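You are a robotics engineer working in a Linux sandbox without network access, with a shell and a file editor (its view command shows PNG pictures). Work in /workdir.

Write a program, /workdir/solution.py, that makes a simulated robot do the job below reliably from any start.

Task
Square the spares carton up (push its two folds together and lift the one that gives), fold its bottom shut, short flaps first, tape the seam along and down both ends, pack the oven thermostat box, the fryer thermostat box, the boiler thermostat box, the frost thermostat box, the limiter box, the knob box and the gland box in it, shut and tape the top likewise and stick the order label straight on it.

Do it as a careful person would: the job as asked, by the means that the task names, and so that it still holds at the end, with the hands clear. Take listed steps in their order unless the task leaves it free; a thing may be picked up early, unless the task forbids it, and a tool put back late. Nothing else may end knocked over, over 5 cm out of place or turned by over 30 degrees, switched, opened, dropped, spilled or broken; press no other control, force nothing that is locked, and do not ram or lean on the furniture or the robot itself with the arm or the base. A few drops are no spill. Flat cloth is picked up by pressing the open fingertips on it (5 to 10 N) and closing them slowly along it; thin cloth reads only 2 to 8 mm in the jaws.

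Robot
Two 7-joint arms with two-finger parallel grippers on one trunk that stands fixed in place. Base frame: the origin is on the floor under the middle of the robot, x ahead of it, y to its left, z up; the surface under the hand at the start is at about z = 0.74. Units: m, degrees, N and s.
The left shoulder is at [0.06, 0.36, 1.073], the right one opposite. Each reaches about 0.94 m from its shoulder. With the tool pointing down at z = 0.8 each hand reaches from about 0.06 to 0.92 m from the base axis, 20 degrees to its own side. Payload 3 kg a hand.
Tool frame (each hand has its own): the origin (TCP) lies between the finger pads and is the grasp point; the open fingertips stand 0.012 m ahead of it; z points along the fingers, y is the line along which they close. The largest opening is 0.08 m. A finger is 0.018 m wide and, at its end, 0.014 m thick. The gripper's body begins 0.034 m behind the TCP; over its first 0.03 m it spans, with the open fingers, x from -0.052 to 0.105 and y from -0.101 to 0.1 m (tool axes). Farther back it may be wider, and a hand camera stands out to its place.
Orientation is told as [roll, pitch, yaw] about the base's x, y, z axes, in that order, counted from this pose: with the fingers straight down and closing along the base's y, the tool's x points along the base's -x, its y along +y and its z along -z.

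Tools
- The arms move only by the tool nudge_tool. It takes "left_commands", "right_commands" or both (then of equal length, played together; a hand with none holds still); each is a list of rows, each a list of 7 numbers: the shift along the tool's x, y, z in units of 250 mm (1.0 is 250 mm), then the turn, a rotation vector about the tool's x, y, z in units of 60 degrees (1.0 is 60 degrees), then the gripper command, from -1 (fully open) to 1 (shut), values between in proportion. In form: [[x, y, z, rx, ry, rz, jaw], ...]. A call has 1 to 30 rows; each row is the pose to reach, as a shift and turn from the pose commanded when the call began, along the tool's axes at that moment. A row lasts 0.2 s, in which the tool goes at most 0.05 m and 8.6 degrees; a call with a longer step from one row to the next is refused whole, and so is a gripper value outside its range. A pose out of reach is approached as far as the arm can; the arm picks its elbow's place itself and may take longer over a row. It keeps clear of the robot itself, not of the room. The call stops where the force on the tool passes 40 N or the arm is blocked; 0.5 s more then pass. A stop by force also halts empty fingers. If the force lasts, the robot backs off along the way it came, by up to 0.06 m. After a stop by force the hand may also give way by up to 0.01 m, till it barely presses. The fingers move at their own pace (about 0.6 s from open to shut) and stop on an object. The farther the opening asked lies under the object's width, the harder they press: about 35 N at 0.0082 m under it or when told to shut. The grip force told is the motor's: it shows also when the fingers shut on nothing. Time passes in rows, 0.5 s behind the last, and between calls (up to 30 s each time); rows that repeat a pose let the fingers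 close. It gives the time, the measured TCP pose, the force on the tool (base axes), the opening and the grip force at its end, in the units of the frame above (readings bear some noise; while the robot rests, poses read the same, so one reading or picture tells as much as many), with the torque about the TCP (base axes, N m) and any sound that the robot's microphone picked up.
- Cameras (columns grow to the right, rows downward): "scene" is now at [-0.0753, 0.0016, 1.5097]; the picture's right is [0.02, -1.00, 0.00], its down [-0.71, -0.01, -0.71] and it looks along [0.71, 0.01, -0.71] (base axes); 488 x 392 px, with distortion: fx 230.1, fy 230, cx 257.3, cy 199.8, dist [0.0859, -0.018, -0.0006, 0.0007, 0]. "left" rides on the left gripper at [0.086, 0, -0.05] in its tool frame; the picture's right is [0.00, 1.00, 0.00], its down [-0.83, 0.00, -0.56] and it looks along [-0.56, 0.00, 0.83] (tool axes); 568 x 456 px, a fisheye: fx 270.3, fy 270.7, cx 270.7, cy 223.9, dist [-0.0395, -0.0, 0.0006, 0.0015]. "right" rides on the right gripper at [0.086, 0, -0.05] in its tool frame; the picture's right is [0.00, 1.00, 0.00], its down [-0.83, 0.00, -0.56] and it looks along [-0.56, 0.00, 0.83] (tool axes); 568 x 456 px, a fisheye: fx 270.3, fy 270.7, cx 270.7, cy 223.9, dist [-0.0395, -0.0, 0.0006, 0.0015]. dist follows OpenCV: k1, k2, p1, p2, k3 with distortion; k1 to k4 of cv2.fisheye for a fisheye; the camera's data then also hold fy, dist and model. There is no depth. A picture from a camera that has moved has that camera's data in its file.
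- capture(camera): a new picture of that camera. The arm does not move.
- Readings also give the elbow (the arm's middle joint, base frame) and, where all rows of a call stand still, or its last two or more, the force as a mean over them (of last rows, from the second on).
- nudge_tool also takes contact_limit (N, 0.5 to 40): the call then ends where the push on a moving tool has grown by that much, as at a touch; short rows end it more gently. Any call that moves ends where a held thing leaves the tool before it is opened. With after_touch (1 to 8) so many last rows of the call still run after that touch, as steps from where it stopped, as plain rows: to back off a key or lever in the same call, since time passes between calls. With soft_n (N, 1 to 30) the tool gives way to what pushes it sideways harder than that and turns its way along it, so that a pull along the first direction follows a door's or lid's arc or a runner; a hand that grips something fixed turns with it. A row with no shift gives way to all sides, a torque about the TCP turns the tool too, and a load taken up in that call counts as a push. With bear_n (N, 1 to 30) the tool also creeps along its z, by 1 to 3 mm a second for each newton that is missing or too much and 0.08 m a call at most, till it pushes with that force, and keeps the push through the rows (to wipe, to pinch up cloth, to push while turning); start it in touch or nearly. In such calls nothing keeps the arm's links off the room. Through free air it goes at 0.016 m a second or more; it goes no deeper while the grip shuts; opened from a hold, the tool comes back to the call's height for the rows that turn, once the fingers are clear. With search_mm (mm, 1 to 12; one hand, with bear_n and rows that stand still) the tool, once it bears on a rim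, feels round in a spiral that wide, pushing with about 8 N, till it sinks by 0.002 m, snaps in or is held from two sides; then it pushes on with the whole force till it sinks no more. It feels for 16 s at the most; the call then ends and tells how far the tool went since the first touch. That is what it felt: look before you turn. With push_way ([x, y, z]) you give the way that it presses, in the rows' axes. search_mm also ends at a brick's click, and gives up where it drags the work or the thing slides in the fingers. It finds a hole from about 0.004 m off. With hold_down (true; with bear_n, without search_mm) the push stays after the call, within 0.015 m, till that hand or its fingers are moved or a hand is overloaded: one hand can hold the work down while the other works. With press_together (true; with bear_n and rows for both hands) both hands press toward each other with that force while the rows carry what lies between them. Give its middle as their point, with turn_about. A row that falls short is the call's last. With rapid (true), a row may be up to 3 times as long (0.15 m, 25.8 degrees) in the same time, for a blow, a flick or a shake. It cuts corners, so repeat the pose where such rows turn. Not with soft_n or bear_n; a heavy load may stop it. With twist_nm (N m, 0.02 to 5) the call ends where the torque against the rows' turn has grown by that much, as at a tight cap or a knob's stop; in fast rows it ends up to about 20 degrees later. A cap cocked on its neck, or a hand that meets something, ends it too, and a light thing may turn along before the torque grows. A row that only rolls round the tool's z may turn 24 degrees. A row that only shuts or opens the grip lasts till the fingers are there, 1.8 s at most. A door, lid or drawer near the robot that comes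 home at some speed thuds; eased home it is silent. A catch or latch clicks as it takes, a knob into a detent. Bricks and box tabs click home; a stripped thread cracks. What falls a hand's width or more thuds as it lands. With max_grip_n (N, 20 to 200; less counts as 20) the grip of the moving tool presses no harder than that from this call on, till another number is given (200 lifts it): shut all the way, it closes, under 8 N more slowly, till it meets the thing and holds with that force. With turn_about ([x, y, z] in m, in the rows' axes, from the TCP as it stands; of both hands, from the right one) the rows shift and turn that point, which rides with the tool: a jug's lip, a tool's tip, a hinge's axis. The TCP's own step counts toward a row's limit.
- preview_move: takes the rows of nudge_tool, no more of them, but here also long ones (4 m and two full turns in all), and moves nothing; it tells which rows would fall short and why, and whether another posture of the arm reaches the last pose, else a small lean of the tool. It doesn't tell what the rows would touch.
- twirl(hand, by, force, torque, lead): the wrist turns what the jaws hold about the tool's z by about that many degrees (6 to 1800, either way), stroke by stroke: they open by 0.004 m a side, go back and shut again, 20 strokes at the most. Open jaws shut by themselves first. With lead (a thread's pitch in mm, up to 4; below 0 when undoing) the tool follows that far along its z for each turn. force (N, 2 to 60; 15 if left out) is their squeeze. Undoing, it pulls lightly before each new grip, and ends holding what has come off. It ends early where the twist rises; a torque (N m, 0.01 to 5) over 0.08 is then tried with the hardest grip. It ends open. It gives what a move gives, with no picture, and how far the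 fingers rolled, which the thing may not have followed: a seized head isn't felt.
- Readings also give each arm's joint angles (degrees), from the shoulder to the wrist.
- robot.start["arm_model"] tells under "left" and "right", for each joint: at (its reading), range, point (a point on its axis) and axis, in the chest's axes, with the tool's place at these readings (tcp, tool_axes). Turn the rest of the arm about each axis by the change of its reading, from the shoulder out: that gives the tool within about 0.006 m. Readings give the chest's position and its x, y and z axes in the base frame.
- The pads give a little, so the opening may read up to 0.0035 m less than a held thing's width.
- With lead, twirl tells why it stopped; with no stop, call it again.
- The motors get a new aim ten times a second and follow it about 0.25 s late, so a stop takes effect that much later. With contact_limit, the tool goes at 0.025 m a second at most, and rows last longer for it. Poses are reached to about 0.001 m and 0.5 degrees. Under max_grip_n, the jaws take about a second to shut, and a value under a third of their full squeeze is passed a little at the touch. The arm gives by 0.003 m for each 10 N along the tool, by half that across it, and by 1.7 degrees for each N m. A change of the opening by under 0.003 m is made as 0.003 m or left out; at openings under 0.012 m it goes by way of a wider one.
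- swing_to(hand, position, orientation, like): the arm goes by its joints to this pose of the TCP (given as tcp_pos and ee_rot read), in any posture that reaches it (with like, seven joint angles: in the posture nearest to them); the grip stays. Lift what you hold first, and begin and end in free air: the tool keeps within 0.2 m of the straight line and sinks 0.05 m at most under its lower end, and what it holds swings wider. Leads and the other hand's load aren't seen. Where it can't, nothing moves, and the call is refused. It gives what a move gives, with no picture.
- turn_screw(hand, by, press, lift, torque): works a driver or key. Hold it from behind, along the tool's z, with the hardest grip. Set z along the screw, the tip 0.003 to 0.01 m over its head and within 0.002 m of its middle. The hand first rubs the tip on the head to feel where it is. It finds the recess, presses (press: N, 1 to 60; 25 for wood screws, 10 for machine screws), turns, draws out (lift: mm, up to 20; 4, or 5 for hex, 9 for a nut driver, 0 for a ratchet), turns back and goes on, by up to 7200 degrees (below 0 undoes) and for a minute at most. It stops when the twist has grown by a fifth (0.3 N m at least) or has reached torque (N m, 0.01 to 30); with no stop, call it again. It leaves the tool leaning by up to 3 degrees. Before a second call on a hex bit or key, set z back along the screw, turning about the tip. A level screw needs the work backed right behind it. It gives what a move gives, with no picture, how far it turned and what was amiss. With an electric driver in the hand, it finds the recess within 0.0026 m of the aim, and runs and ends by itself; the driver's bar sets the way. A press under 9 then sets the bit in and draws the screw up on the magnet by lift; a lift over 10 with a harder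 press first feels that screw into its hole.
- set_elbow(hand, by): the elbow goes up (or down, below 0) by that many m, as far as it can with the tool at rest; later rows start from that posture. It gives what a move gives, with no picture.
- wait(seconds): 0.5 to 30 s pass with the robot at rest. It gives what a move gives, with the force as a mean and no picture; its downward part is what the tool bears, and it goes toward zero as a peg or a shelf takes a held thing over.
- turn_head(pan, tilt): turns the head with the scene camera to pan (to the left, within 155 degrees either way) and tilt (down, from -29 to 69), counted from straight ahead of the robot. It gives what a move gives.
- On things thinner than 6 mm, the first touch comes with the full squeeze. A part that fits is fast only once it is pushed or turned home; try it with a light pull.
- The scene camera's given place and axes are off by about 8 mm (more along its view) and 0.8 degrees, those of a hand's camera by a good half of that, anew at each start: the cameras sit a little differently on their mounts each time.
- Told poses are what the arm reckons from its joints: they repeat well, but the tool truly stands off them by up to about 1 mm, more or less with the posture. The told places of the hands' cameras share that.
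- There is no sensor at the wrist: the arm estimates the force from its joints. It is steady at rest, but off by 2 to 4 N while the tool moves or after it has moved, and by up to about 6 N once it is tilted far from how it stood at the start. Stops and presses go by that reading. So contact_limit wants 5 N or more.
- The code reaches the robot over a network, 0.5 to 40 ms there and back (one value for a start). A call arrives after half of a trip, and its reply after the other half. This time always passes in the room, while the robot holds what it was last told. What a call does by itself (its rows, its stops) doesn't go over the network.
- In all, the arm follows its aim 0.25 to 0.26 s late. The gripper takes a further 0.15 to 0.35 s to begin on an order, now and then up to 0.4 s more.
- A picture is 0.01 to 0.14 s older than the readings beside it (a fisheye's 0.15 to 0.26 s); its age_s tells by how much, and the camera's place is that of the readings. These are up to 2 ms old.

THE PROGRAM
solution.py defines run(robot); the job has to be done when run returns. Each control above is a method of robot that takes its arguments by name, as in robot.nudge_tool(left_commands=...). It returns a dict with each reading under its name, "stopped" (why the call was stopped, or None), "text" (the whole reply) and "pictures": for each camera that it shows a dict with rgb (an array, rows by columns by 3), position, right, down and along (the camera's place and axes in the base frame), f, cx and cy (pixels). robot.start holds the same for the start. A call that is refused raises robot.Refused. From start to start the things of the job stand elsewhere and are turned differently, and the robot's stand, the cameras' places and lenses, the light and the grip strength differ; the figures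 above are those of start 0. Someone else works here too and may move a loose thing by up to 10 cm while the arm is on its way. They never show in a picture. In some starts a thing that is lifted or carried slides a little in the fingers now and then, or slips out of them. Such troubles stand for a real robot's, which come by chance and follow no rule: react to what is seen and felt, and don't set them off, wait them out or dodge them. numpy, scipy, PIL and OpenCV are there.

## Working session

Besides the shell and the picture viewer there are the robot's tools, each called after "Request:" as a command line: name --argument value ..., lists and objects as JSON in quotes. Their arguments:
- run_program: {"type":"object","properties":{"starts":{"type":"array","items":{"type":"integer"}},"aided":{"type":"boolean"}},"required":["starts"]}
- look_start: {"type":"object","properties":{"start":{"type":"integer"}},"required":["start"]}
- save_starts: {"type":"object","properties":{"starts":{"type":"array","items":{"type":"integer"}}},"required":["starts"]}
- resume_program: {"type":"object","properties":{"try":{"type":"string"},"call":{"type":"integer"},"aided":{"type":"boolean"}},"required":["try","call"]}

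Start 0 reads:
clock: 0.0
left_tcp_pos: [0.2671, 0.7258, 1.0192]
left_ee_rot: [0.2, 0.0, -0.2]
left_ft_force: [0.0, 0.0, 0.0]
left_ft_torque: [0.0, 0.0, 0.0]
left_opening: 0.0799
left_finger_force: 0.1
left_joint angles: [-61.1, -18.3, 0.6, 146.5, 0.1, 51.6, -60.7]
left_elbow: [0.0512, 0.3412, 1.3991]
right_tcp_pos: [0.4835, -0.0409, 0.9915]
right_ee_rot: [0.0, 0.0, 0.0]
right_ft_force: [0.0, 0.0, 0.0]
right_ft_torque: [0.0, 0.0, 0.0]
right_opening: 0.0799
right_finger_force: 0.0
right_joint angles: [31.5, 2.6, 5.5, 127.9, -0.3, 49.5, 37.2]
right_elbow: [0.1377, -0.303, 1.385]
chest position: [-0.0001, -0.0, 1.073]
chest axes: [[1.0, 0.0, 0.0], [0.0, 1.0, 0.0], [0.0, 0.0, 1.0]]
head pan, tilt: [1.1, 45.0]
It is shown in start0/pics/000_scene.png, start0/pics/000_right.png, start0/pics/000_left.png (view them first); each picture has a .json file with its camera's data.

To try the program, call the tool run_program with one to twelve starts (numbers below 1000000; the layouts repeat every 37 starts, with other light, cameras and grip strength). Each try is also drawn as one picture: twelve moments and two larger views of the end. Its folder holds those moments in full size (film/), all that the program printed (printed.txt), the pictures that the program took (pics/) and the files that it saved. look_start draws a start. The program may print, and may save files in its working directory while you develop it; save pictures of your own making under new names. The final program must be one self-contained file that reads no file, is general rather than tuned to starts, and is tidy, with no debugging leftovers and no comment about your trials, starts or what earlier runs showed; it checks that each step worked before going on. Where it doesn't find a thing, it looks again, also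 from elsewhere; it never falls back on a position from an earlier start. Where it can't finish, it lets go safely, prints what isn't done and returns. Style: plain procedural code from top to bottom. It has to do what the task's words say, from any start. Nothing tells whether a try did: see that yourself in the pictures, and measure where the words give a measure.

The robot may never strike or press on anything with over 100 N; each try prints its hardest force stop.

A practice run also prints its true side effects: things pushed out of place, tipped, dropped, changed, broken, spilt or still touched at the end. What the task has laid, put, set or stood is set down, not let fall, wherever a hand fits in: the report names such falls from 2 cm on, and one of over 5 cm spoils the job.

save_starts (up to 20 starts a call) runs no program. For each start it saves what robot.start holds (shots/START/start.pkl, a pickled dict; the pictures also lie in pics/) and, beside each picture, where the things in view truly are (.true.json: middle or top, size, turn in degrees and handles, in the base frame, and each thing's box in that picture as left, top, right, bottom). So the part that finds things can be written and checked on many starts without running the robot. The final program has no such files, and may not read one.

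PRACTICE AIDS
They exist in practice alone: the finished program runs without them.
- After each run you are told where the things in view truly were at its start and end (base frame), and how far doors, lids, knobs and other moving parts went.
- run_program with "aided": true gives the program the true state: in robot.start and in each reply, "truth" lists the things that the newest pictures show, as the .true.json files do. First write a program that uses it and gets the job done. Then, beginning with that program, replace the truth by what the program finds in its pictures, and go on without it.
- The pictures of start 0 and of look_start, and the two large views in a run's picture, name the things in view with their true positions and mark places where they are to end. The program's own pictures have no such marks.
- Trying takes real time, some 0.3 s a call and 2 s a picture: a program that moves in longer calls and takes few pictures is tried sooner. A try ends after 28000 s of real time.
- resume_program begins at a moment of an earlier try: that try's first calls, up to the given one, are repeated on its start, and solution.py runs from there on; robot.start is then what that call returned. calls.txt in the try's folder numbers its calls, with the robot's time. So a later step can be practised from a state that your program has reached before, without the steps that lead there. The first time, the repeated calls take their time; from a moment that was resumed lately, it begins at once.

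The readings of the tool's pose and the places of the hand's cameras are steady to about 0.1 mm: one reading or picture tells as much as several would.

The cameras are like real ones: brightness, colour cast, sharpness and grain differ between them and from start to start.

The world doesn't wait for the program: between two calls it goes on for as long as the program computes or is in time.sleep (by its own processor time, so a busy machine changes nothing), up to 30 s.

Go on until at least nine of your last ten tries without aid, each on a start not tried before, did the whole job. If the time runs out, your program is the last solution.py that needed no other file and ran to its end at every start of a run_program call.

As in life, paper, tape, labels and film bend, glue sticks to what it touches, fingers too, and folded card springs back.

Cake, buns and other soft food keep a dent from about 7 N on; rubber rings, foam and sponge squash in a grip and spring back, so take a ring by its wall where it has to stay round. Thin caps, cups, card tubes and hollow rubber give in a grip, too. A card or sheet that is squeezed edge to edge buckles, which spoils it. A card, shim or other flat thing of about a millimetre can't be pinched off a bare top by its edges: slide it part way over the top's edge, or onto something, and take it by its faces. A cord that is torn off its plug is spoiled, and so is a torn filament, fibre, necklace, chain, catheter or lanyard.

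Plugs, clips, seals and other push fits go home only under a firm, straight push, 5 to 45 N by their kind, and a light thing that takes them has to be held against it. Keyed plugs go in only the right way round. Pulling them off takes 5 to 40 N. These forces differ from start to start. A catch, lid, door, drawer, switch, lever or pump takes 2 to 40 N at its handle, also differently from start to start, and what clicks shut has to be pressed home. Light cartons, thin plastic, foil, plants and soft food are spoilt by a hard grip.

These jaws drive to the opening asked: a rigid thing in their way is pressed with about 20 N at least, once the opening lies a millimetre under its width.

```bash
cd /workdir; ls -laR . | head -60; cat start0/pics/*.json; nproc; free -g; python3 -V
```

```text
.:
total 16
drwxr-xr-x  4 agent agent 4096 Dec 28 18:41 .
drwxr-xr-x 22 root  root  4096 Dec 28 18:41 ..
drwxr-xr-x  2 agent agent 4096 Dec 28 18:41 pics
drwxr-xr-x  3 agent agent 4096 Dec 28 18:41 start0

./pics:
total 8
drwxr-xr-x 2 agent agent 4096 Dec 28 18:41 .
drwxr-xr-x 4 agent agent 4096 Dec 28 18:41 ..

./start0:
total 12
drwxr-xr-x 3 agent agent 4096 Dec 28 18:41 .
drwxr-xr-x 4 agent agent 4096 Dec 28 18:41 ..
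drwxr-xr-x 2 agent agent 4096 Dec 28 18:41 pics

./start0/pics:
total 988
drwxr-xr-x 2 agent agent   4096 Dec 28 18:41 .
drwxr-xr-x 3 agent agent   4096 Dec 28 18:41 ..
-rw-r--r-- 1 agent agent    269 Jan  1  1970 000_left.json
-rw-r--r-- 1 agent agent 330800 Jan  1  1970 000_left.png
-rw-r--r-- 1 agent agent    270 Jan  1  1970 000_right.json
-rw-r--r-- 1 agent agent 383831 Jan  1  1970 000_right.png
-rw-r--r-- 1 agent agent    275 Jan  1  1970 000_scene.json
-rw-r--r-- 1 agent agent 273991 Jan  1  1970 000_scene.png
{"position": [0.1804, 0.7263, 1.0693], "right": [0.0031, 1.0, 0.0036], "down": [0.8273, -0.0047, 0.5618], "along": [0.5618, 0.0012, -0.8273], "f": 270.3, "cx": 270.7, "cy": 223.9, "fy": 270.7, "dist": [-0.0395, -0.0, 0.0006, 0.0015], "model": "fisheye", "age_s": 0.173}{"position": [0.3981, -0.0416, 1.0415], "right": [0.0002, 1.0, 0.0011], "down": [0.8268, -0.0008, 0.5626], "along": [0.5626, 0.0008, -0.8268], "f": 270.3, "cx": 270.7, "cy": 223.9, "fy": 270.7, "dist": [-0.0395, -0.0, 0.0006, 0.0015], "model": "fisheye", "age_s": 0.212}{"position": [-0.0753, 0.0016, 1.5097], "right": [0.0188, -0.9998, 0.0], "down": [-0.7068, -0.0133, -0.7073], "along": [0.7071, 0.0133, -0.707], "f": 230.1, "cx": 257.3, "cy": 199.8, "fy": 230.0, "dist": [0.0859, -0.018, -0.0006, 0.0007, 0], "model": "radial", "age_s": 0.04}2
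               total        used        free      shared  buff/cache   available
Mem:               3           0           3           0           0           3
Swap:              0           0           0
Python 3.13.15
```

View /workdir/start0/pics/000_scene.png

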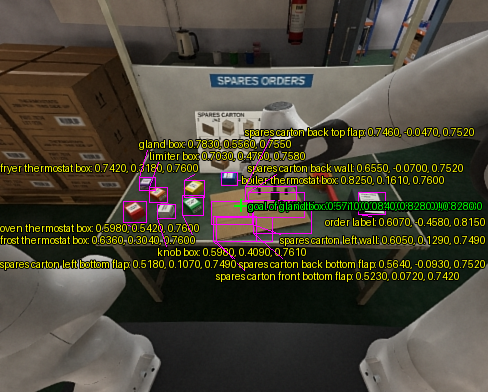

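View /workdir/start0/pics/000_right.png

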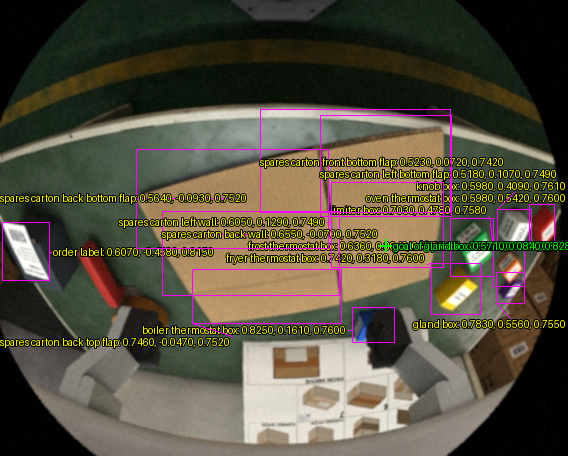

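View /workdir/start0/pics/000_left.png

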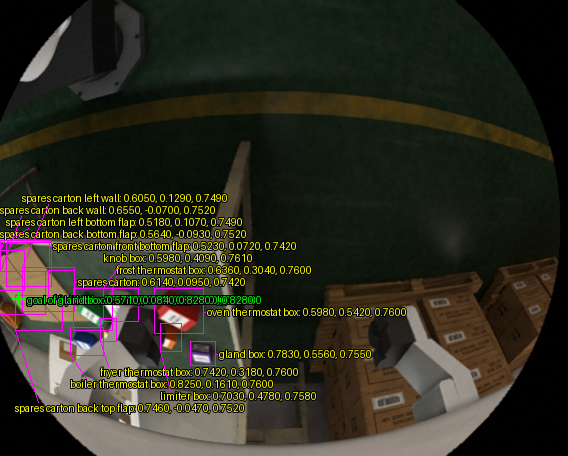

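Request:
save_starts --starts '[0,1,2,3,4,5,6,7,8,9,10,11,12,13,14,15,16,17,18,19]'

```text
shots/0: start.pkl, pics/000_scene.true.json, pics/000_right.true.json, pics/000_left.true.json
shots/1: start.pkl, pics/000_scene.true.json, pics/000_right.true.json, pics/000_left.true.json
shots/2: start.pkl, pics/000_scene.true.json, pics/000_right.true.json, pics/000_left.true.json
shots/3: start.pkl, pics/000_scene.true.json, pics/000_right.true.json, pics/000_left.true.json
shots/4: start.pkl, pics/000_scene.true.json, pics/000_right.true.json, pics/000_left.true.json
shots/5: start.pkl, pics/000_scene.true.json, pics/000_right.true.json, pics/000_left.true.json
shots/6: start.pkl, pics/000_scene.true.json, pics/000_right.true.json, pics/000_left.true.json
shots/7: start.pkl, pics/000_scene.true.json, pics/000_right.true.json, pics/000_left.true.json
shots/8: start.pkl, pics/000_scene.true.json, pics/000_right.true.json, pics/000_left.true.json
shots/9: start.pkl, pics/000_scene.true.json, pics/000_right.true.json, pics/000_left.true.json
shots/10: start.pkl, pics/000_scene.true.json, pics/000_right.true.json, pics/000_left.true.json
shots/11: start.pkl, pics/000_scene.true.json, pics/000_right.true.json, pics/000_left.true.json
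shots/12: start.pkl, pics/000_scene.true.json, pics/000_right.true.json, pics/000_left.true.json
shots/13: start.pkl, pics/000_scene.true.json, pics/000_right.true.json, pics/000_left.true.json
shots/14: start.pkl, pics/000_scene.true.json, pics/000_right.true.json, pics/000_left.true.json
shots/15: start.pkl, pics/000_scene.true.json, pics/000_right.true.json, pics/000_left.true.json
shots/16: start.pkl, pics/000_scene.true.json, pics/000_right.true.json, pics/000_left.true.json
shots/17: start.pkl, pics/000_scene.true.json, pics/000_right.true.json, pics/000_left.true.json
shots/18: start.pkl, pics/000_scene.true.json, pics/000_right.true.json, pics/000_left.true.json
shots/19: start.pkl, pics/000_scene.true.json, pics/000_right.true.json, pics/000_left.true.json
```

```bash
cd /workdir; ls shots shots/0 shots/0/pics; cat shots/0/pics/*scene.true.json; pip list 2>/dev/null
```

```text
shots:
0
1
10
11
12
13
14
15
16
17
18
19
2
3
4
5
6
7
8
9

shots/0:
pics
start.pkl

shots/0/pics:
000_left.json
000_left.png
000_left.true.json
000_right.json
000_right.png
000_right.true.json
000_scene.json
000_scene.png
000_scene.true.json
{"time_s": 0.0, "things": [{"name": "spares carton", "centre": [0.614, 0.095, 0.742], "size": [0.24, 0.101, 0.004], "yaw": -76.0, "tilt": 0, "foot_top_z": [0.74, 0.743]}, {"name": "oven thermostat box", "centre": [0.598, 0.542, 0.76], "size": [0.052, 0.074, 0.04], "yaw": 138.0, "tilt": 0, "foot_top_z": [0.74, 0.78], "box": [123, 201, 146, 222]}, {"name": "spares carton inside", "top": [0.571, 0.084, 0.828], "size": [0.228, 0.158], "yaw": -76.0}, {"name": "fryer thermostat box", "centre": [0.742, 0.318, 0.76], "size": [0.052, 0.074, 0.04], "yaw": -119.0, "tilt": 0, "foot_top_z": [0.74, 0.78], "box": [184, 180, 204, 197]}, {"name": "boiler thermostat box",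 "centre": [0.825, 0.161, 0.76], "size": [0.052, 0.074, 0.04], "yaw": -1.0, "tilt": 0, "foot_top_z": [0.74, 0.78], "box": [221, 172, 237, 185]}, {"name": "frost thermostat box", "centre": [0.636, 0.304, 0.76], "size": [0.052, 0.074, 0.04], "yaw": -44.0, "tilt": 0, "foot_top_z": [0.74, 0.78], "box": [182, 195, 203, 215]}, {"name": "limiter box", "centre": [0.703, 0.478, 0.758], "size": [0.046, 0.06, 0.036], "yaw": -31.0, "tilt": 0, "foot_top_z": [0.74, 0.776], "box": [149, 187, 167, 202]}, {"name": "knob box", "centre": [0.598, 0.409, 0.761], "size": [0.048, 0.05, 0.042], "yaw": -1.0, "tilt": 0, "foot_top_z": [0.74, 0.782], "box": [157, 204, 175, 218]}, {"name": "gland box", "centre": [0.783, 0.556, 0.755], "size": [0.046, 0.06, 0.03], "yaw": -95.0, "tilt": 0, "foot_top_z": [0.74, 0.77], "box": [139, 177, 155, 190]}, {"name": "order label", "centre": [0.607, -0.458, 0.815], "size": [0.076, 0.114, 0.0], "yaw": -95.0, "tilt": 0, "foot_top_z": [0.814, 0.816], "box": [358, 192, 385, 214]}, {"name": "spares carton back bottom flap", "centre": [0.564, -0.093, 0.752], "handles": [[0.539, -0.139, 0.752]], "moves": "turns", "axis": [0.24, -0.97, 0.0], "pivot": [0.606, -0.082, 0.752], "now": 0.0, "shut_open": [90.0, 0.0], "box": [253, 207, 311, 233]}, {"name": "spares carton front bottom flap", "centre": [0.523, 0.072, 0.742], "handles": [[0.48, 0.102, 0.742]], "moves": "turns", "axis": [-0.24, 0.97, 0.0], "pivot": [0.565, 0.083, 0.742], "now": 0.0, "shut_open": [90.0, 0.0], "box": [216, 217, 272, 241]}, {"name": "spares carton left bottom flap", "centre": [0.518, 0.107, 0.749], "handles": [[0.491, 0.072, 0.75]], "moves": "turns", "axis": [0.24, -0.97, 0.03], "pivot": [0.56, 0.118, 0.749], "now": 0.0, "shut_open": [90.0, 0.0], "box": [213, 216, 256, 241]}, {"name": "spares carton back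 wall", "centre": [0.655, -0.07, 0.752], "moves": "turns", "axis": [-0.97, -0.24, 0.0], "pivot": [0.684, -0.186, 0.75], "now": 178.0, "shut_open": [90.0, 0.0], "box": [248, 192, 304, 217]}, {"name": "spares carton left wall", "centre": [0.605, 0.129, 0.749], "moves": "turns", "axis": [-0.97, -0.24, 0.0], "pivot": [0.626, 0.047, 0.75], "now": 2.0, "shut_open": [90.0, 0.0], "box": [211, 201, 252, 224]}, {"name": "spares carton back top flap", "centre": [0.746, -0.047, 0.752], "handles": [[0.78, -0.039, 0.752]], "moves": "turns", "axis": [-0.24, 0.97, 0.0], "pivot": [0.704, -0.058, 0.752], "now": 0.0, "shut_open": [90.0, 0.0], "box": [245, 186, 296, 200]}]}
```

```bash
cd /workdir; python3 -c "
import json,pickle
for c in ['scene','right','left']:
    d=json.load(open(f'shots/0/pics/000_{c}.true.json'))
    print(c)
    for t in d['things']: print('  ',t)
s=pickle.load(open('shots/0/start.pkl','rb'))
for k,v in s.items():
    if k!='pictures': print(k,':',v)
print({k:{kk:(vv if kk!='rgb' else vv.shape) for kk,vv in v.items()} for k,v in s['pictures'].items()})
"; python3 -c "import cv2,scipy,numpy;print(cv2.__version__,scipy.__version__,numpy.__version__)"; python3 -c "import matplotlib" ; python3 -c "import mujoco"
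```

```text
scene
   {'name': 'spares carton', 'centre': [0.614, 0.095, 0.742], 'size': [0.24, 0.101, 0.004], 'yaw': -76.0, 'tilt': 0, 'foot_top_z': [0.74, 0.743]}
   {'name': 'oven thermostat box', 'centre': [0.598, 0.542, 0.76], 'size': [0.052, 0.074, 0.04], 'yaw': 138.0, 'tilt': 0, 'foot_top_z': [0.74, 0.78], 'box': [123, 201, 146, 222]}
   {'name': 'spares carton inside', 'top': [0.571, 0.084, 0.828], 'size': [0.228, 0.158], 'yaw': -76.0}
   {'name': 'fryer thermostat box', 'centre': [0.742, 0.318, 0.76], 'size': [0.052, 0.074, 0.04], 'yaw': -119.0, 'tilt': 0, 'foot_top_z': [0.74, 0.78], 'box': [184, 180, 204, 197]}
   {'name': 'boiler thermostat box', 'centre': [0.825, 0.161, 0.76], 'size': [0.052, 0.074, 0.04], 'yaw': -1.0, 'tilt': 0, 'foot_top_z': [0.74, 0.78], 'box': [221, 172, 237, 185]}
   {'name': 'frost thermostat box', 'centre': [0.636, 0.304, 0.76], 'size': [0.052, 0.074, 0.04], 'yaw': -44.0, 'tilt': 0, 'foot_top_z': [0.74, 0.78], 'box': [182, 195, 203, 215]}
   {'name': 'limiter box', 'centre': [0.703, 0.478, 0.758], 'size': [0.046, 0.06, 0.036], 'yaw': -31.0, 'tilt': 0, 'foot_top_z': [0.74, 0.776], 'box': [149, 187, 167, 202]}
   {'name': 'knob box', 'centre': [0.598, 0.409, 0.761], 'size': [0.048, 0.05, 0.042], 'yaw': -1.0, 'tilt': 0, 'foot_top_z': [0.74, 0.782], 'box': [157, 204, 175, 218]}
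   {'name': 'gland box', 'centre': [0.783, 0.556, 0.755], 'size': [0.046, 0.06, 0.03], 'yaw': -95.0, 'tilt': 0, 'foot_top_z': [0.74, 0.77], 'box': [139, 177, 155, 190]}
   {'name': 'order label', 'centre': [0.607, -0.458, 0.815], 'size': [0.076, 0.114, 0.0], 'yaw': -95.0, 'tilt': 0, 'foot_top_z': [0.814, 0.816], 'box': [358, 192, 385, 214]}
   {'name': 'spares carton back bottom flap', 'centre': [0.564, -0.093, 0.752], 'handles': [[0.539, -0.139, 0.752]], 'moves': 'turns', 'axis': [0.24, -0.97, 0.0], 'pivot': [0.606, -0.082, 0.752], 'now': 0.0, 'shut_open': [90.0, 0.0], 'box': [253, 207, 311, 233]}
   {'name': 'spares carton front bottom flap', 'centre': [0.523, 0.072, 0.742], 'handles': [[0.48, 0.102, 0.742]], 'moves': 'turns', 'axis': [-0.24, 0.97, 0.0], 'pivot': [0.565, 0.083, 0.742], 'now': 0.0, 'shut_open': [90.0, 0.0], 'box': [216, 217, 272, 241]}
   {'name': 'spares carton left bottom flap', 'centre': [0.518, 0.107, 0.749], 'handles': [[0.491, 0.072, 0.75]], 'moves': 'turns', 'axis': [0.24, -0.97, 0.03], 'pivot': [0.56, 0.118, 0.749], 'now': 0.0, 'shut_open': [90.0, 0.0], 'box': [213, 216, 256, 241]}
   {'name': 'spares carton back wall', 'centre': [0.655, -0.07, 0.752], 'moves': 'turns', 'axis': [-0.97, -0.24, 0.0], 'pivot': [0.684, -0.186, 0.75], 'now': 178.0, 'shut_open': [90.0, 0.0], 'box': [248, 192, 304, 217]}
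   {'name': 'spares carton left wall', 'centre': [0.605, 0.129, 0.749], 'moves': 'turns', 'axis': [-0.97, -0.24, 0.0], 'pivot': [0.626, 0.047, 0.75], 'now': 2.0, 'shut_open': [90.0, 0.0], 'box': [211, 201, 252, 224]}
   {'name': 'spares carton back top flap', 'centre': [0.746, -0.047, 0.752], 'handles': [[0.78, -0.039, 0.752]], 'moves': 'turns', 'axis': [-0.24, 0.97, 0.0], 'pivot': [0.704, -0.058, 0.752], 'now': 0.0, 'shut_open': [90.0, 0.0], 'box': [245, 186, 296, 200]}
right
   {'name': 'spares carton', 'centre': [0.614, 0.095, 0.742], 'size': [0.24, 0.101, 0.004], 'yaw': -76.0, 'tilt': 0, 'foot_top_z': [0.74, 0.743]}
   {'name': 'oven thermostat box', 'centre': [0.598, 0.542, 0.76], 'size': [0.052, 0.074, 0.04], 'yaw': 138.0, 'tilt': 0, 'foot_top_z': [0.74, 0.78], 'box': [529, 204, 554, 250]}
   {'name': 'spares carton inside', 'top': [0.571, 0.084, 0.828], 'size': [0.228, 0.158], 'yaw': -76.0}
   {'name': 'fryer thermostat box', 'centre': [0.742, 0.318, 0.76], 'size': [0.052, 0.074, 0.04], 'yaw': -119.0, 'tilt': 0, 'foot_top_z': [0.74, 0.78], 'box': [431, 263, 480, 314]}
   {'name': 'boiler thermostat box', 'centre': [0.825, 0.161, 0.76], 'size': [0.052, 0.074, 0.04], 'yaw': -1.0, 'tilt': 0, 'foot_top_z': [0.74, 0.78], 'box': [352, 307, 394, 342]}
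   {'name': 'frost thermostat box', 'centre': [0.636, 0.304, 0.76], 'size': [0.052, 0.074, 0.04], 'yaw': -44.0, 'tilt': 0, 'foot_top_z': [0.74, 0.78], 'box': [450, 218, 493, 276]}
   {'name': 'limiter box', 'centre': [0.703, 0.478, 0.758], 'size': [0.046, 0.06, 0.036], 'yaw': -31.0, 'tilt': 0, 'foot_top_z': [0.74, 0.776], 'box': [493, 247, 524, 286]}
   {'name': 'knob box', 'centre': [0.598, 0.409, 0.761], 'size': [0.048, 0.05, 0.042], 'yaw': -1.0, 'tilt': 0, 'foot_top_z': [0.74, 0.782], 'box': [497, 209, 531, 246]}
   {'name': 'gland box', 'centre': [0.783, 0.556, 0.755], 'size': [0.046, 0.06, 0.03], 'yaw': -95.0, 'tilt': 0, 'foot_top_z': [0.74, 0.77], 'box': [496, 272, 524, 303]}
   {'name': 'order label', 'centre': [0.607, -0.458, 0.815], 'size': [0.076, 0.114, 0.0], 'yaw': -95.0, 'tilt': 0, 'foot_top_z': [0.814, 0.816], 'box': [2, 222, 49, 280]}
   {'name': 'spares carton back bottom flap', 'centre': [0.564, -0.093, 0.752], 'handles': [[0.539, -0.139, 0.752]], 'moves': 'turns', 'axis': [0.24, -0.97, 0.0], 'pivot': [0.606, -0.082, 0.752], 'now': 0.0, 'shut_open': [90.0, 0.0], 'box': [136, 149, 328, 248]}
   {'name': 'spares carton front bottom flap', 'centre': [0.523, 0.072, 0.742], 'handles': [[0.48, 0.102, 0.742]], 'moves': 'turns', 'axis': [-0.24, 0.97, 0.0], 'pivot': [0.565, 0.083, 0.742], 'now': 0.0, 'shut_open': [90.0, 0.0], 'box': [260, 109, 450, 212]}
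   {'name': 'spares carton left bottom flap', 'centre': [0.518, 0.107, 0.749], 'handles': [[0.491, 0.072, 0.75]], 'moves': 'turns', 'axis': [0.24, -0.97, 0.03], 'pivot': [0.56, 0.118, 0.749], 'now': 0.0, 'shut_open': [90.0, 0.0], 'box': [320, 115, 451, 216]}
   {'name': 'spares carton back wall', 'centre': [0.655, -0.07, 0.752], 'moves': 'turns', 'axis': [-0.97, -0.24, 0.0], 'pivot': [0.684, -0.186, 0.75], 'now': 178.0, 'shut_open': [90.0, 0.0], 'box': [162, 211, 339, 295]}
   {'name': 'spares carton left wall', 'centre': [0.605, 0.129, 0.749], 'moves': 'turns', 'axis': [-0.97, -0.24, 0.0], 'pivot': [0.626, 0.047, 0.75], 'now': 2.0, 'shut_open': [90.0, 0.0], 'box': [331, 182, 443, 267]}
   {'name': 'spares carton back top flap', 'centre': [0.746, -0.047, 0.752], 'handles': [[0.78, -0.039, 0.752]], 'moves': 'turns', 'axis': [-0.24, 0.97, 0.0], 'pivot': [0.704, -0.058, 0.752], 'now': 0.0, 'shut_open': [90.0, 0.0], 'box': [192, 269, 341, 323]}
left
   {'name': 'spares carton', 'centre': [0.614, 0.095, 0.742], 'size': [0.24, 0.101, 0.004], 'yaw': -76.0, 'tilt': 0, 'foot_top_z': [0.74, 0.743], 'box': [48, 270, 74, 300]}
   {'name': 'oven thermostat box', 'centre': [0.598, 0.542, 0.76], 'size': [0.052, 0.074, 0.04], 'yaw': 138.0, 'tilt': 0, 'foot_top_z': [0.74, 0.78], 'box': [154, 288, 203, 333]}
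   {'name': 'spares carton inside', 'top': [0.571, 0.084, 0.828], 'size': [0.228, 0.158], 'yaw': -76.0}
   {'name': 'fryer thermostat box', 'centre': [0.742, 0.318, 0.76], 'size': [0.052, 0.074, 0.04], 'yaw': -119.0, 'tilt': 0, 'foot_top_z': [0.74, 0.78], 'box': [100, 318, 116, 341]}
   {'name': 'boiler thermostat box', 'centre': [0.825, 0.161, 0.76], 'size': [0.052, 0.074, 0.04], 'yaw': -1.0, 'tilt': 0, 'foot_top_z': [0.74, 0.78], 'box': [70, 327, 103, 355]}
   {'name': 'frost thermostat box', 'centre': [0.636, 0.304, 0.76], 'size': [0.052, 0.074, 0.04], 'yaw': -44.0, 'tilt': 0, 'foot_top_z': [0.74, 0.78], 'box': [73, 288, 112, 330]}
   {'name': 'limiter box', 'centre': [0.703, 0.478, 0.758], 'size': [0.046, 0.06, 0.036], 'yaw': -31.0, 'tilt': 0, 'foot_top_z': [0.74, 0.776], 'box': [160, 323, 181, 351]}
   {'name': 'knob box', 'centre': [0.598, 0.409, 0.761], 'size': [0.048, 0.05, 0.042], 'yaw': -1.0, 'tilt': 0, 'foot_top_z': [0.74, 0.782], 'box': [103, 288, 138, 321]}
   {'name': 'gland box', 'centre': [0.783, 0.556, 0.755], 'size': [0.046, 0.06, 0.03], 'yaw': -95.0, 'tilt': 0, 'foot_top_z': [0.74, 0.77], 'box': [190, 341, 215, 365]}
   {'name': 'order label', 'centre': [0.607, -0.458, 0.815], 'size': [0.076, 0.114, 0.0], 'yaw': -95.0, 'tilt': 0, 'foot_top_z': [0.814, 0.816]}
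   {'name': 'spares carton back bottom flap', 'centre': [0.564, -0.093, 0.752], 'handles': [[0.539, -0.139, 0.752]], 'moves': 'turns', 'axis': [0.24, -0.97, 0.0], 'pivot': [0.606, -0.082, 0.752], 'now': 0.0, 'shut_open': [90.0, 0.0], 'box': [-16, 250, 24, 290]}
   {'name': 'spares carton front bottom flap', 'centre': [0.523, 0.072, 0.742], 'handles': [[0.48, 0.102, 0.742]], 'moves': 'turns', 'axis': [-0.24, 0.97, 0.0], 'pivot': [0.565, 0.083, 0.742], 'now': 0.0, 'shut_open': [90.0, 0.0], 'box': [0, 240, 49, 271]}
   {'name': 'spares carton left bottom flap', 'centre': [0.518, 0.107, 0.749], 'handles': [[0.491, 0.072, 0.75]], 'moves': 'turns', 'axis': [0.24, -0.97, 0.03], 'pivot': [0.56, 0.118, 0.749], 'now': 0.0, 'shut_open': [90.0, 0.0], 'box': [6, 242, 51, 286]}
   {'name': 'spares carton back wall', 'centre': [0.655, -0.07, 0.752], 'moves': 'turns', 'axis': [-0.97, -0.24, 0.0], 'pivot': [0.684, -0.186, 0.75], 'now': 178.0, 'shut_open': [90.0, 0.0], 'box': [-3, 271, 45, 314]}
   {'name': 'spares carton left wall', 'centre': [0.605, 0.129, 0.749], 'moves': 'turns', 'axis': [-0.97, -0.24, 0.0], 'pivot': [0.626, 0.047, 0.75], 'now': 2.0, 'shut_open': [90.0, 0.0], 'box': [22, 267, 74, 311]}
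   {'name': 'spares carton back top flap', 'centre': [0.746, -0.047, 0.752], 'handles': [[0.78, -0.039, 0.752]], 'moves': 'turns', 'axis': [-0.24, 0.97, 0.0], 'pivot': [0.704, -0.058, 0.752], 'now': 0.0, 'shut_open': [90.0, 0.0], 'box': [15, 295, 62, 330]}
stopped : None
text : clock: 0.0
left_tcp_pos: [0.2671, 0.7258, 1.0192]
left_ee_rot: [0.2, 0.0, -0.2]
left_ft_force: [0.0, 0.0, 0.0]
left_ft_torque: [0.0, 0.0, 0.0]
left_opening: 0.0799
left_finger_force: 0.1
left_joint angles: [-61.1, -18.3, 0.6, 146.5, 0.1, 51.6, -60.7]
left_elbow: [0.0512, 0.3412, 1.3991]
right_tcp_pos: [0.4835, -0.0409, 0.9915]
right_ee_rot: [0.0, 0.0, 0.0]
right_ft_force: [0.0, 0.0, 0.0]
right_ft_torque: [0.0, 0.0, 0.0]
right_opening: 0.0799
right_finger_force: 0.0
right_joint angles: [31.5, 2.6, 5.5, 127.9, -0.3, 49.5, 37.2]
right_elbow: [0.1377, -0.303, 1.385]
chest position: [-0.0001, -0.0, 1.073]
chest axes: [[1.0, 0.0, 0.0], [0.0, 1.0, 0.0], [0.0, 0.0, 1.0]]
head pan, tilt: [1.1, 45.0]
clock : 0.0
left_tcp_pos : [0.2671, 0.7258, 1.0192]
left_ee_rot : [0.2, 0.0, -0.2]
left_ft_force : [0.0, 0.0, 0.0]
left_ft_torque : [0.0, 0.0, 0.0]
left_opening : 0.0799
left_finger_force : 0.1
left_joint angles : [-61.1, -18.3, 0.6, 146.5, 0.1, 51.6, -60.7]
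left_elbow : [0.0512, 0.3412, 1.3991]
right_tcp_pos : [0.4835, -0.0409, 0.9915]
right_ee_rot : [0.0, 0.0, 0.0]
right_ft_force : [0.0, 0.0, 0.0]
right_ft_torque : [0.0, 0.0, 0.0]
right_opening : 0.0799
right_finger_force : 0.0
right_joint angles : [31.5, 2.6, 5.5, 127.9, -0.3, 49.5, 37.2]
right_elbow : [0.1377, -0.303, 1.385]
chest position : [-0.0001, -0.0, 1.073]
chest axes : [[1.0, 0.0, 0.0], [0.0, 1.0, 0.0], [0.0, 0.0, 1.0]]
head pan, tilt : [1.1, 45.0]
arm_model : {'left': {'at': [-61.1, -18.3, 0.65, 146.54, 0.11, 51.63, -60.72], 'range': [[-164.0, 164.0], [-99.0, 99.0], [-164.0, 164.0], [6.0, 174.0], [-164.0, 164.0], [-33.0, 179.0], [-209.0, 119.0]], 'point': [[0.06, 0.36, 0.0], [0.06, 0.36, 0.0], [0.012, 0.2731, 0.3], [0.0507, 0.3413, 0.3259], [0.2239, 0.6484, 0.153], [0.2239, 0.6484, 0.153], [0.2671, 0.7254, 0.0462]], 'axis': [[0.0, 0.0, -1.0], [-0.8755, 0.4833, 0.0], [0.1517, 0.2749, -0.9494], [-0.8702, 0.4927, 0.0036], [-0.385, -0.6845, 0.619], [-0.8708, 0.4917, 0.0021], [0.0007, -0.003, 1.0]], 'slides': [False, False, False, False, False, False, False], 'tcp': [0.2671, 0.7257, -0.0538], 'tool_axes': [[-1.0, 0.003, 0.0007], [0.003, 1.0, 0.003], [-0.0007, 0.003, -1.0]]}, 'right': {'at': [31.51, 2.55, 5.49, 127.94, -0.32, 49.48, 37.21], 'range': [[-164.0, 164.0], [-99.0, 99.0], [-164.0, 164.0], [6.0, 174.0], [-164.0, 164.0], [-33.0, 179.0], [-209.0, 119.0]], 'point': [[0.06, -0.36, 0.0], [0.06, -0.36, 0.0], [0.072, -0.3526, 0.3157], [0.1378, -0.303, 0.312], [0.4134, -0.0944, 0.1255], [0.4134, -0.0944, 0.1255], [0.4835, -0.0412, 0.0185]], 'axis': [[0.0, 0.0, 1.0], [-0.5227, 0.8525, 0.0], [0.038, 0.0233, 0.999], [-0.6018, 0.7987, 0.0043], [0.6058, 0.4599, -0.6492], [-0.6046, 0.7965, 0.0], [0.0005, 0.0004, -1.0]], 'slides': [False, False, False, False, False, False,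 False], 'tcp': [0.4836, -0.0411, -0.0815], 'tool_axes': [[-1.0, 0.0002, -0.0005], [0.0002, 1.0, 0.0004], [0.0005, 0.0004, -1.0]]}}
{'scene': {'position': array([-0.0753,  0.0016,  1.5097]), 'right': array([ 0.0188, -0.9998,  0.    ]), 'down': array([-0.7068, -0.0133, -0.7073]), 'along': array([ 0.7071,  0.0133, -0.707 ]), 'f': 230.1, 'cx': 257.3, 'cy': 199.8, 'fy': 230.0, 'dist': array([ 0.0859, -0.018 , -0.0006,  0.0007,  0.    ]), 'model': 'radial', 'age_s': 0.04, 'rgb': (392, 488, 3)}, 'right': {'position': array([ 0.3981, -0.0416,  1.0415]), 'right': array([2.0e-04, 1.0e+00, 1.1e-03]), 'down': array([ 8.268e-01, -8.000e-04,  5.626e-01]), 'along': array([ 5.626e-01,  8.000e-04, -8.268e-01]), 'f': 270.3, 'cx': 270.7, 'cy': 223.9, 'fy': 270.7, 'dist': array([-0.0395, -0.    ,  0.0006,  0.0015]), 'model': 'fisheye', 'age_s': 0.212, 'rgb': (456, 568, 3)}, 'left': {'position': array([0.1804, 0.7263, 1.0693]), 'right': array([0.0031, 1.    , 0.0036]), 'down': array([ 0.8273, -0.0047,  0.5618]), 'along': array([ 0.5618,  0.0012, -0.8273]), 'f': 270.3, 'cx': 270.7, 'cy': 223.9, 'fy': 270.7, 'dist': array([-0.0395, -0.    ,  0.0006,  0.0015]), 'model': 'fisheye', 'age_s': 0.173, 'rgb': (456, 568, 3)}}
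4.12.0 1.16.1 2.3.5Traceback (most recent call last):
  File "<string>", line 1, in <module>
    import matplotlib
ModuleNotFoundError: No module named 'matplotlib'
```

```bash
cd /workdir; mkdir -p view; python3 -c "
import cv2
im=cv2.imread('shots/0/pics/000_scene.png')
cv2.imwrite('view/a.png',cv2.resize(im[90:280,100:410],None,fx=4,fy=4,interpolation=cv2.INTER_CUBIC))
im=cv2.imread('shots/0/pics/000_right.png')
cv2.imwrite('view/b.png',cv2.resize(im,None,fx=2,fy=2,interpolation=cv2.INTER_CUBIC))
"
```

```text
(no output)
```

View /workdir/view/a.png

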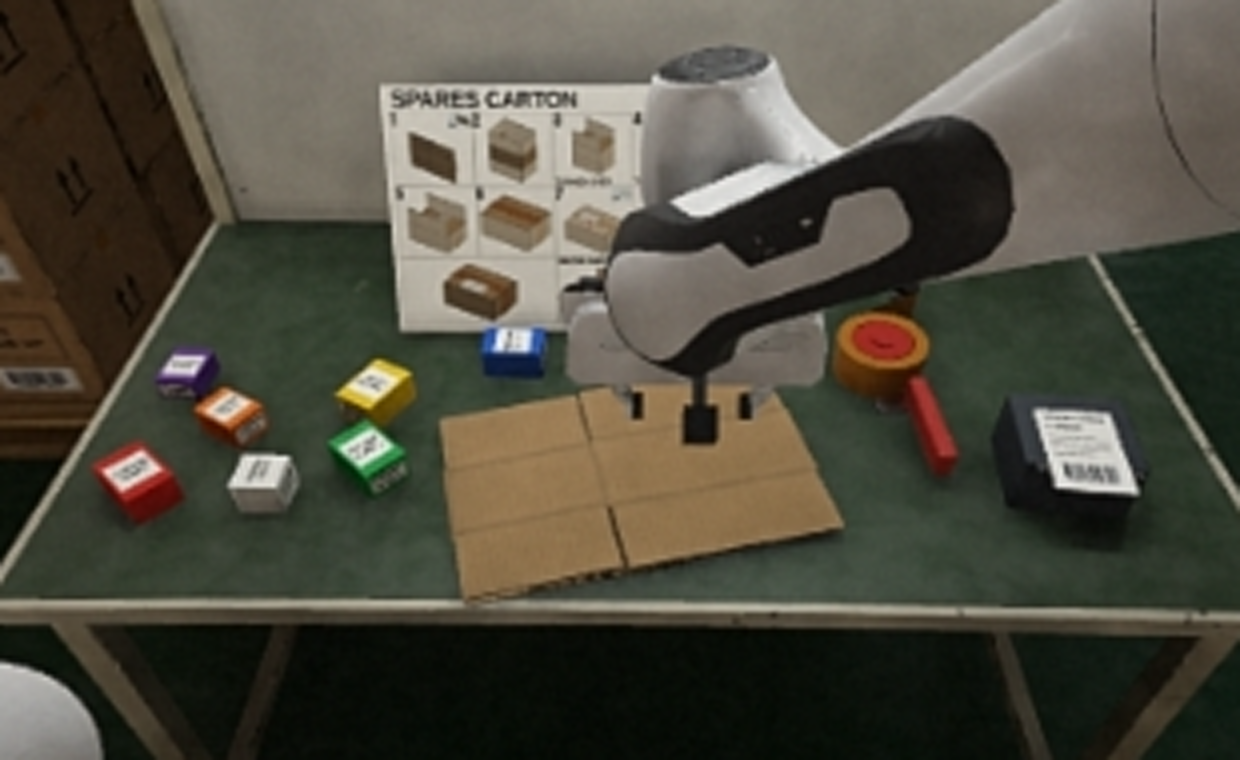

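View /workdir/view/b.png

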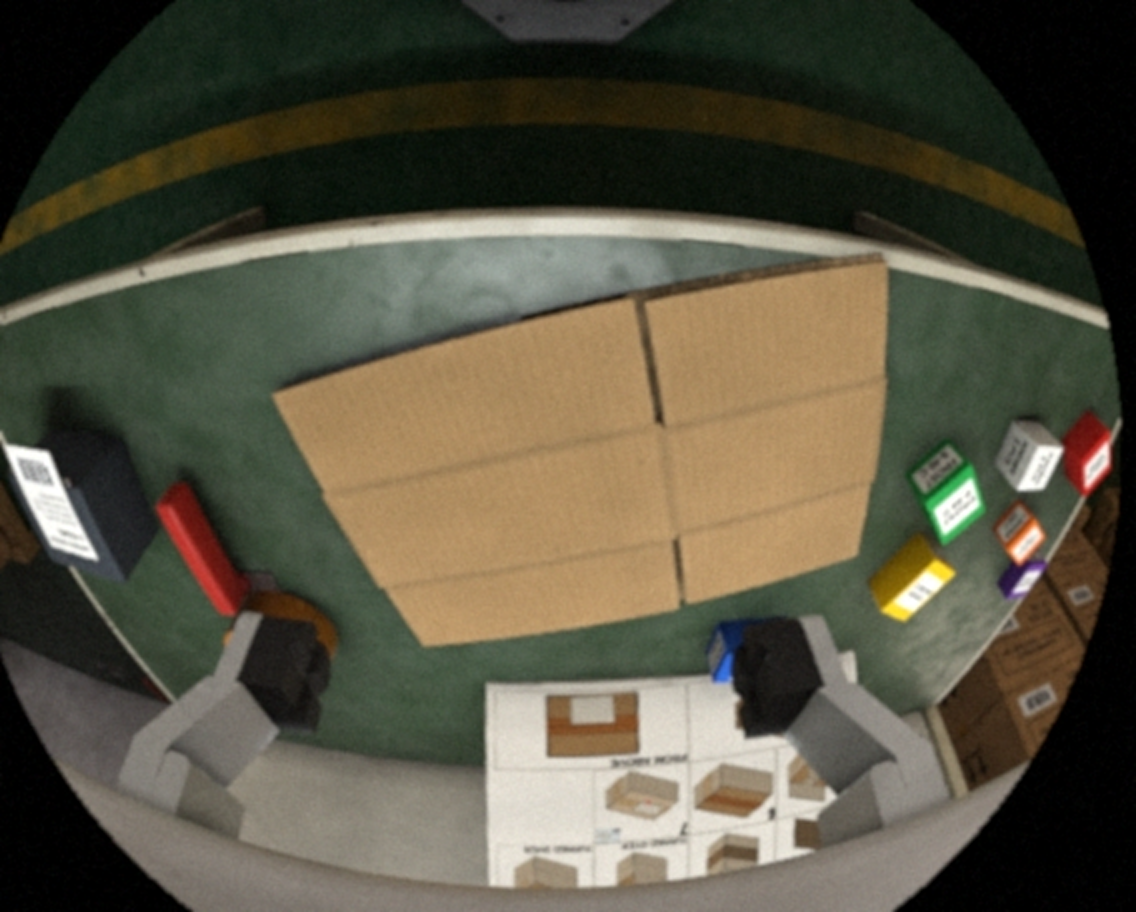

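Request:
save_starts --starts '[20,21,22,23,24,25,26,27,28,29,30,31,32,33,34,35,36]'

```text
shots/20: start.pkl, pics/000_scene.true.json, pics/000_right.true.json, pics/000_left.true.json
shots/21: start.pkl, pics/000_scene.true.json, pics/000_right.true.json, pics/000_left.true.json
shots/22: start.pkl, pics/000_scene.true.json, pics/000_right.true.json, pics/000_left.true.json
shots/23: start.pkl, pics/000_scene.true.json, pics/000_right.true.json, pics/000_left.true.json
shots/24: start.pkl, pics/000_scene.true.json, pics/000_right.true.json, pics/000_left.true.json
shots/25: start.pkl, pics/000_scene.true.json, pics/000_right.true.json, pics/000_left.true.json
shots/26: start.pkl, pics/000_scene.true.json, pics/000_right.true.json, pics/000_left.true.json
shots/27: start.pkl, pics/000_scene.true.json, pics/000_right.true.json, pics/000_left.true.json
shots/28: start.pkl, pics/000_scene.true.json, pics/000_right.true.json, pics/000_left.true.json
shots/29: start.pkl, pics/000_scene.true.json, pics/000_right.true.json, pics/000_left.true.json
shots/30: start.pkl, pics/000_scene.true.json, pics/000_right.true.json, pics/000_left.true.json
shots/31: start.pkl, pics/000_scene.true.json, pics/000_right.true.json, pics/000_left.true.json
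shots/32: start.pkl, pics/000_scene.true.json, pics/000_right.true.json, pics/000_left.true.json
shots/33: start.pkl, pics/000_scene.true.json, pics/000_right.true.json, pics/000_left.true.json
shots/34: start.pkl, pics/000_scene.true.json, pics/000_right.true.json, pics/000_left.true.json
shots/35: start.pkl, pics/000_scene.true.json, pics/000_right.true.json, pics/000_left.true.json
shots/36: start.pkl, pics/000_scene.true.json, pics/000_right.true.json, pics/000_left.true.json
```

```bash
cd /workdir; python3 -c "
import cv2,numpy as np
ims=[]
for s in range(20):
    im=cv2.imread(f'shots/{s}/pics/000_scene.png')
    im=cv2.resize(im[100:270,100:420],None,fx=1.4,fy=1.4,interpolation=cv2.INTER_CUBIC)
    cv2.putText(im,str(s),(5,20),0,0.7,(0,255,255),2)
    ims.append(im)
cv2.imwrite('view/a.png',np.vstack([np.hstack(ims[i*4:i*4+4]) for i in range(5)]))
"
python3 -c "
import json,pickle
for s in range(37):
    try: st=pickle.load(open(f'/workdir/shots/{s}/start.pkl','rb'))
    except: continue
    T={}
    for c in ['scene','right','left']:
        for t in json.load(open(f'/workdir/shots/{s}/pics/000_{c}.true.json'))['things']: T[t['name']]=t
    c=T['spares carton']; l=T['order label']
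    print(s,c['centre'],c['size'],c['yaw'],'|',l['centre'],l['yaw'],'|',st['right_tcp_pos'],st['left_tcp_pos'],st['head pan, tilt'],st['chest position'])
"
```

```text
0 [0.614, 0.095, 0.742] [0.24, 0.101, 0.004] -76.0 | [0.607, -0.458, 0.815] -95.0 | [0.4835, -0.0409, 0.9915] [0.2671, 0.7258, 1.0192] [1.1, 45.0] [-0.0001, -0.0, 1.073]Traceback (most recent call last):
  File "<string>", line 9, in <module>
    c=T['spares carton']; l=T['order label']
      ~^^^^^^^^^^^^^^^^^
KeyError: 'spares carton'
```

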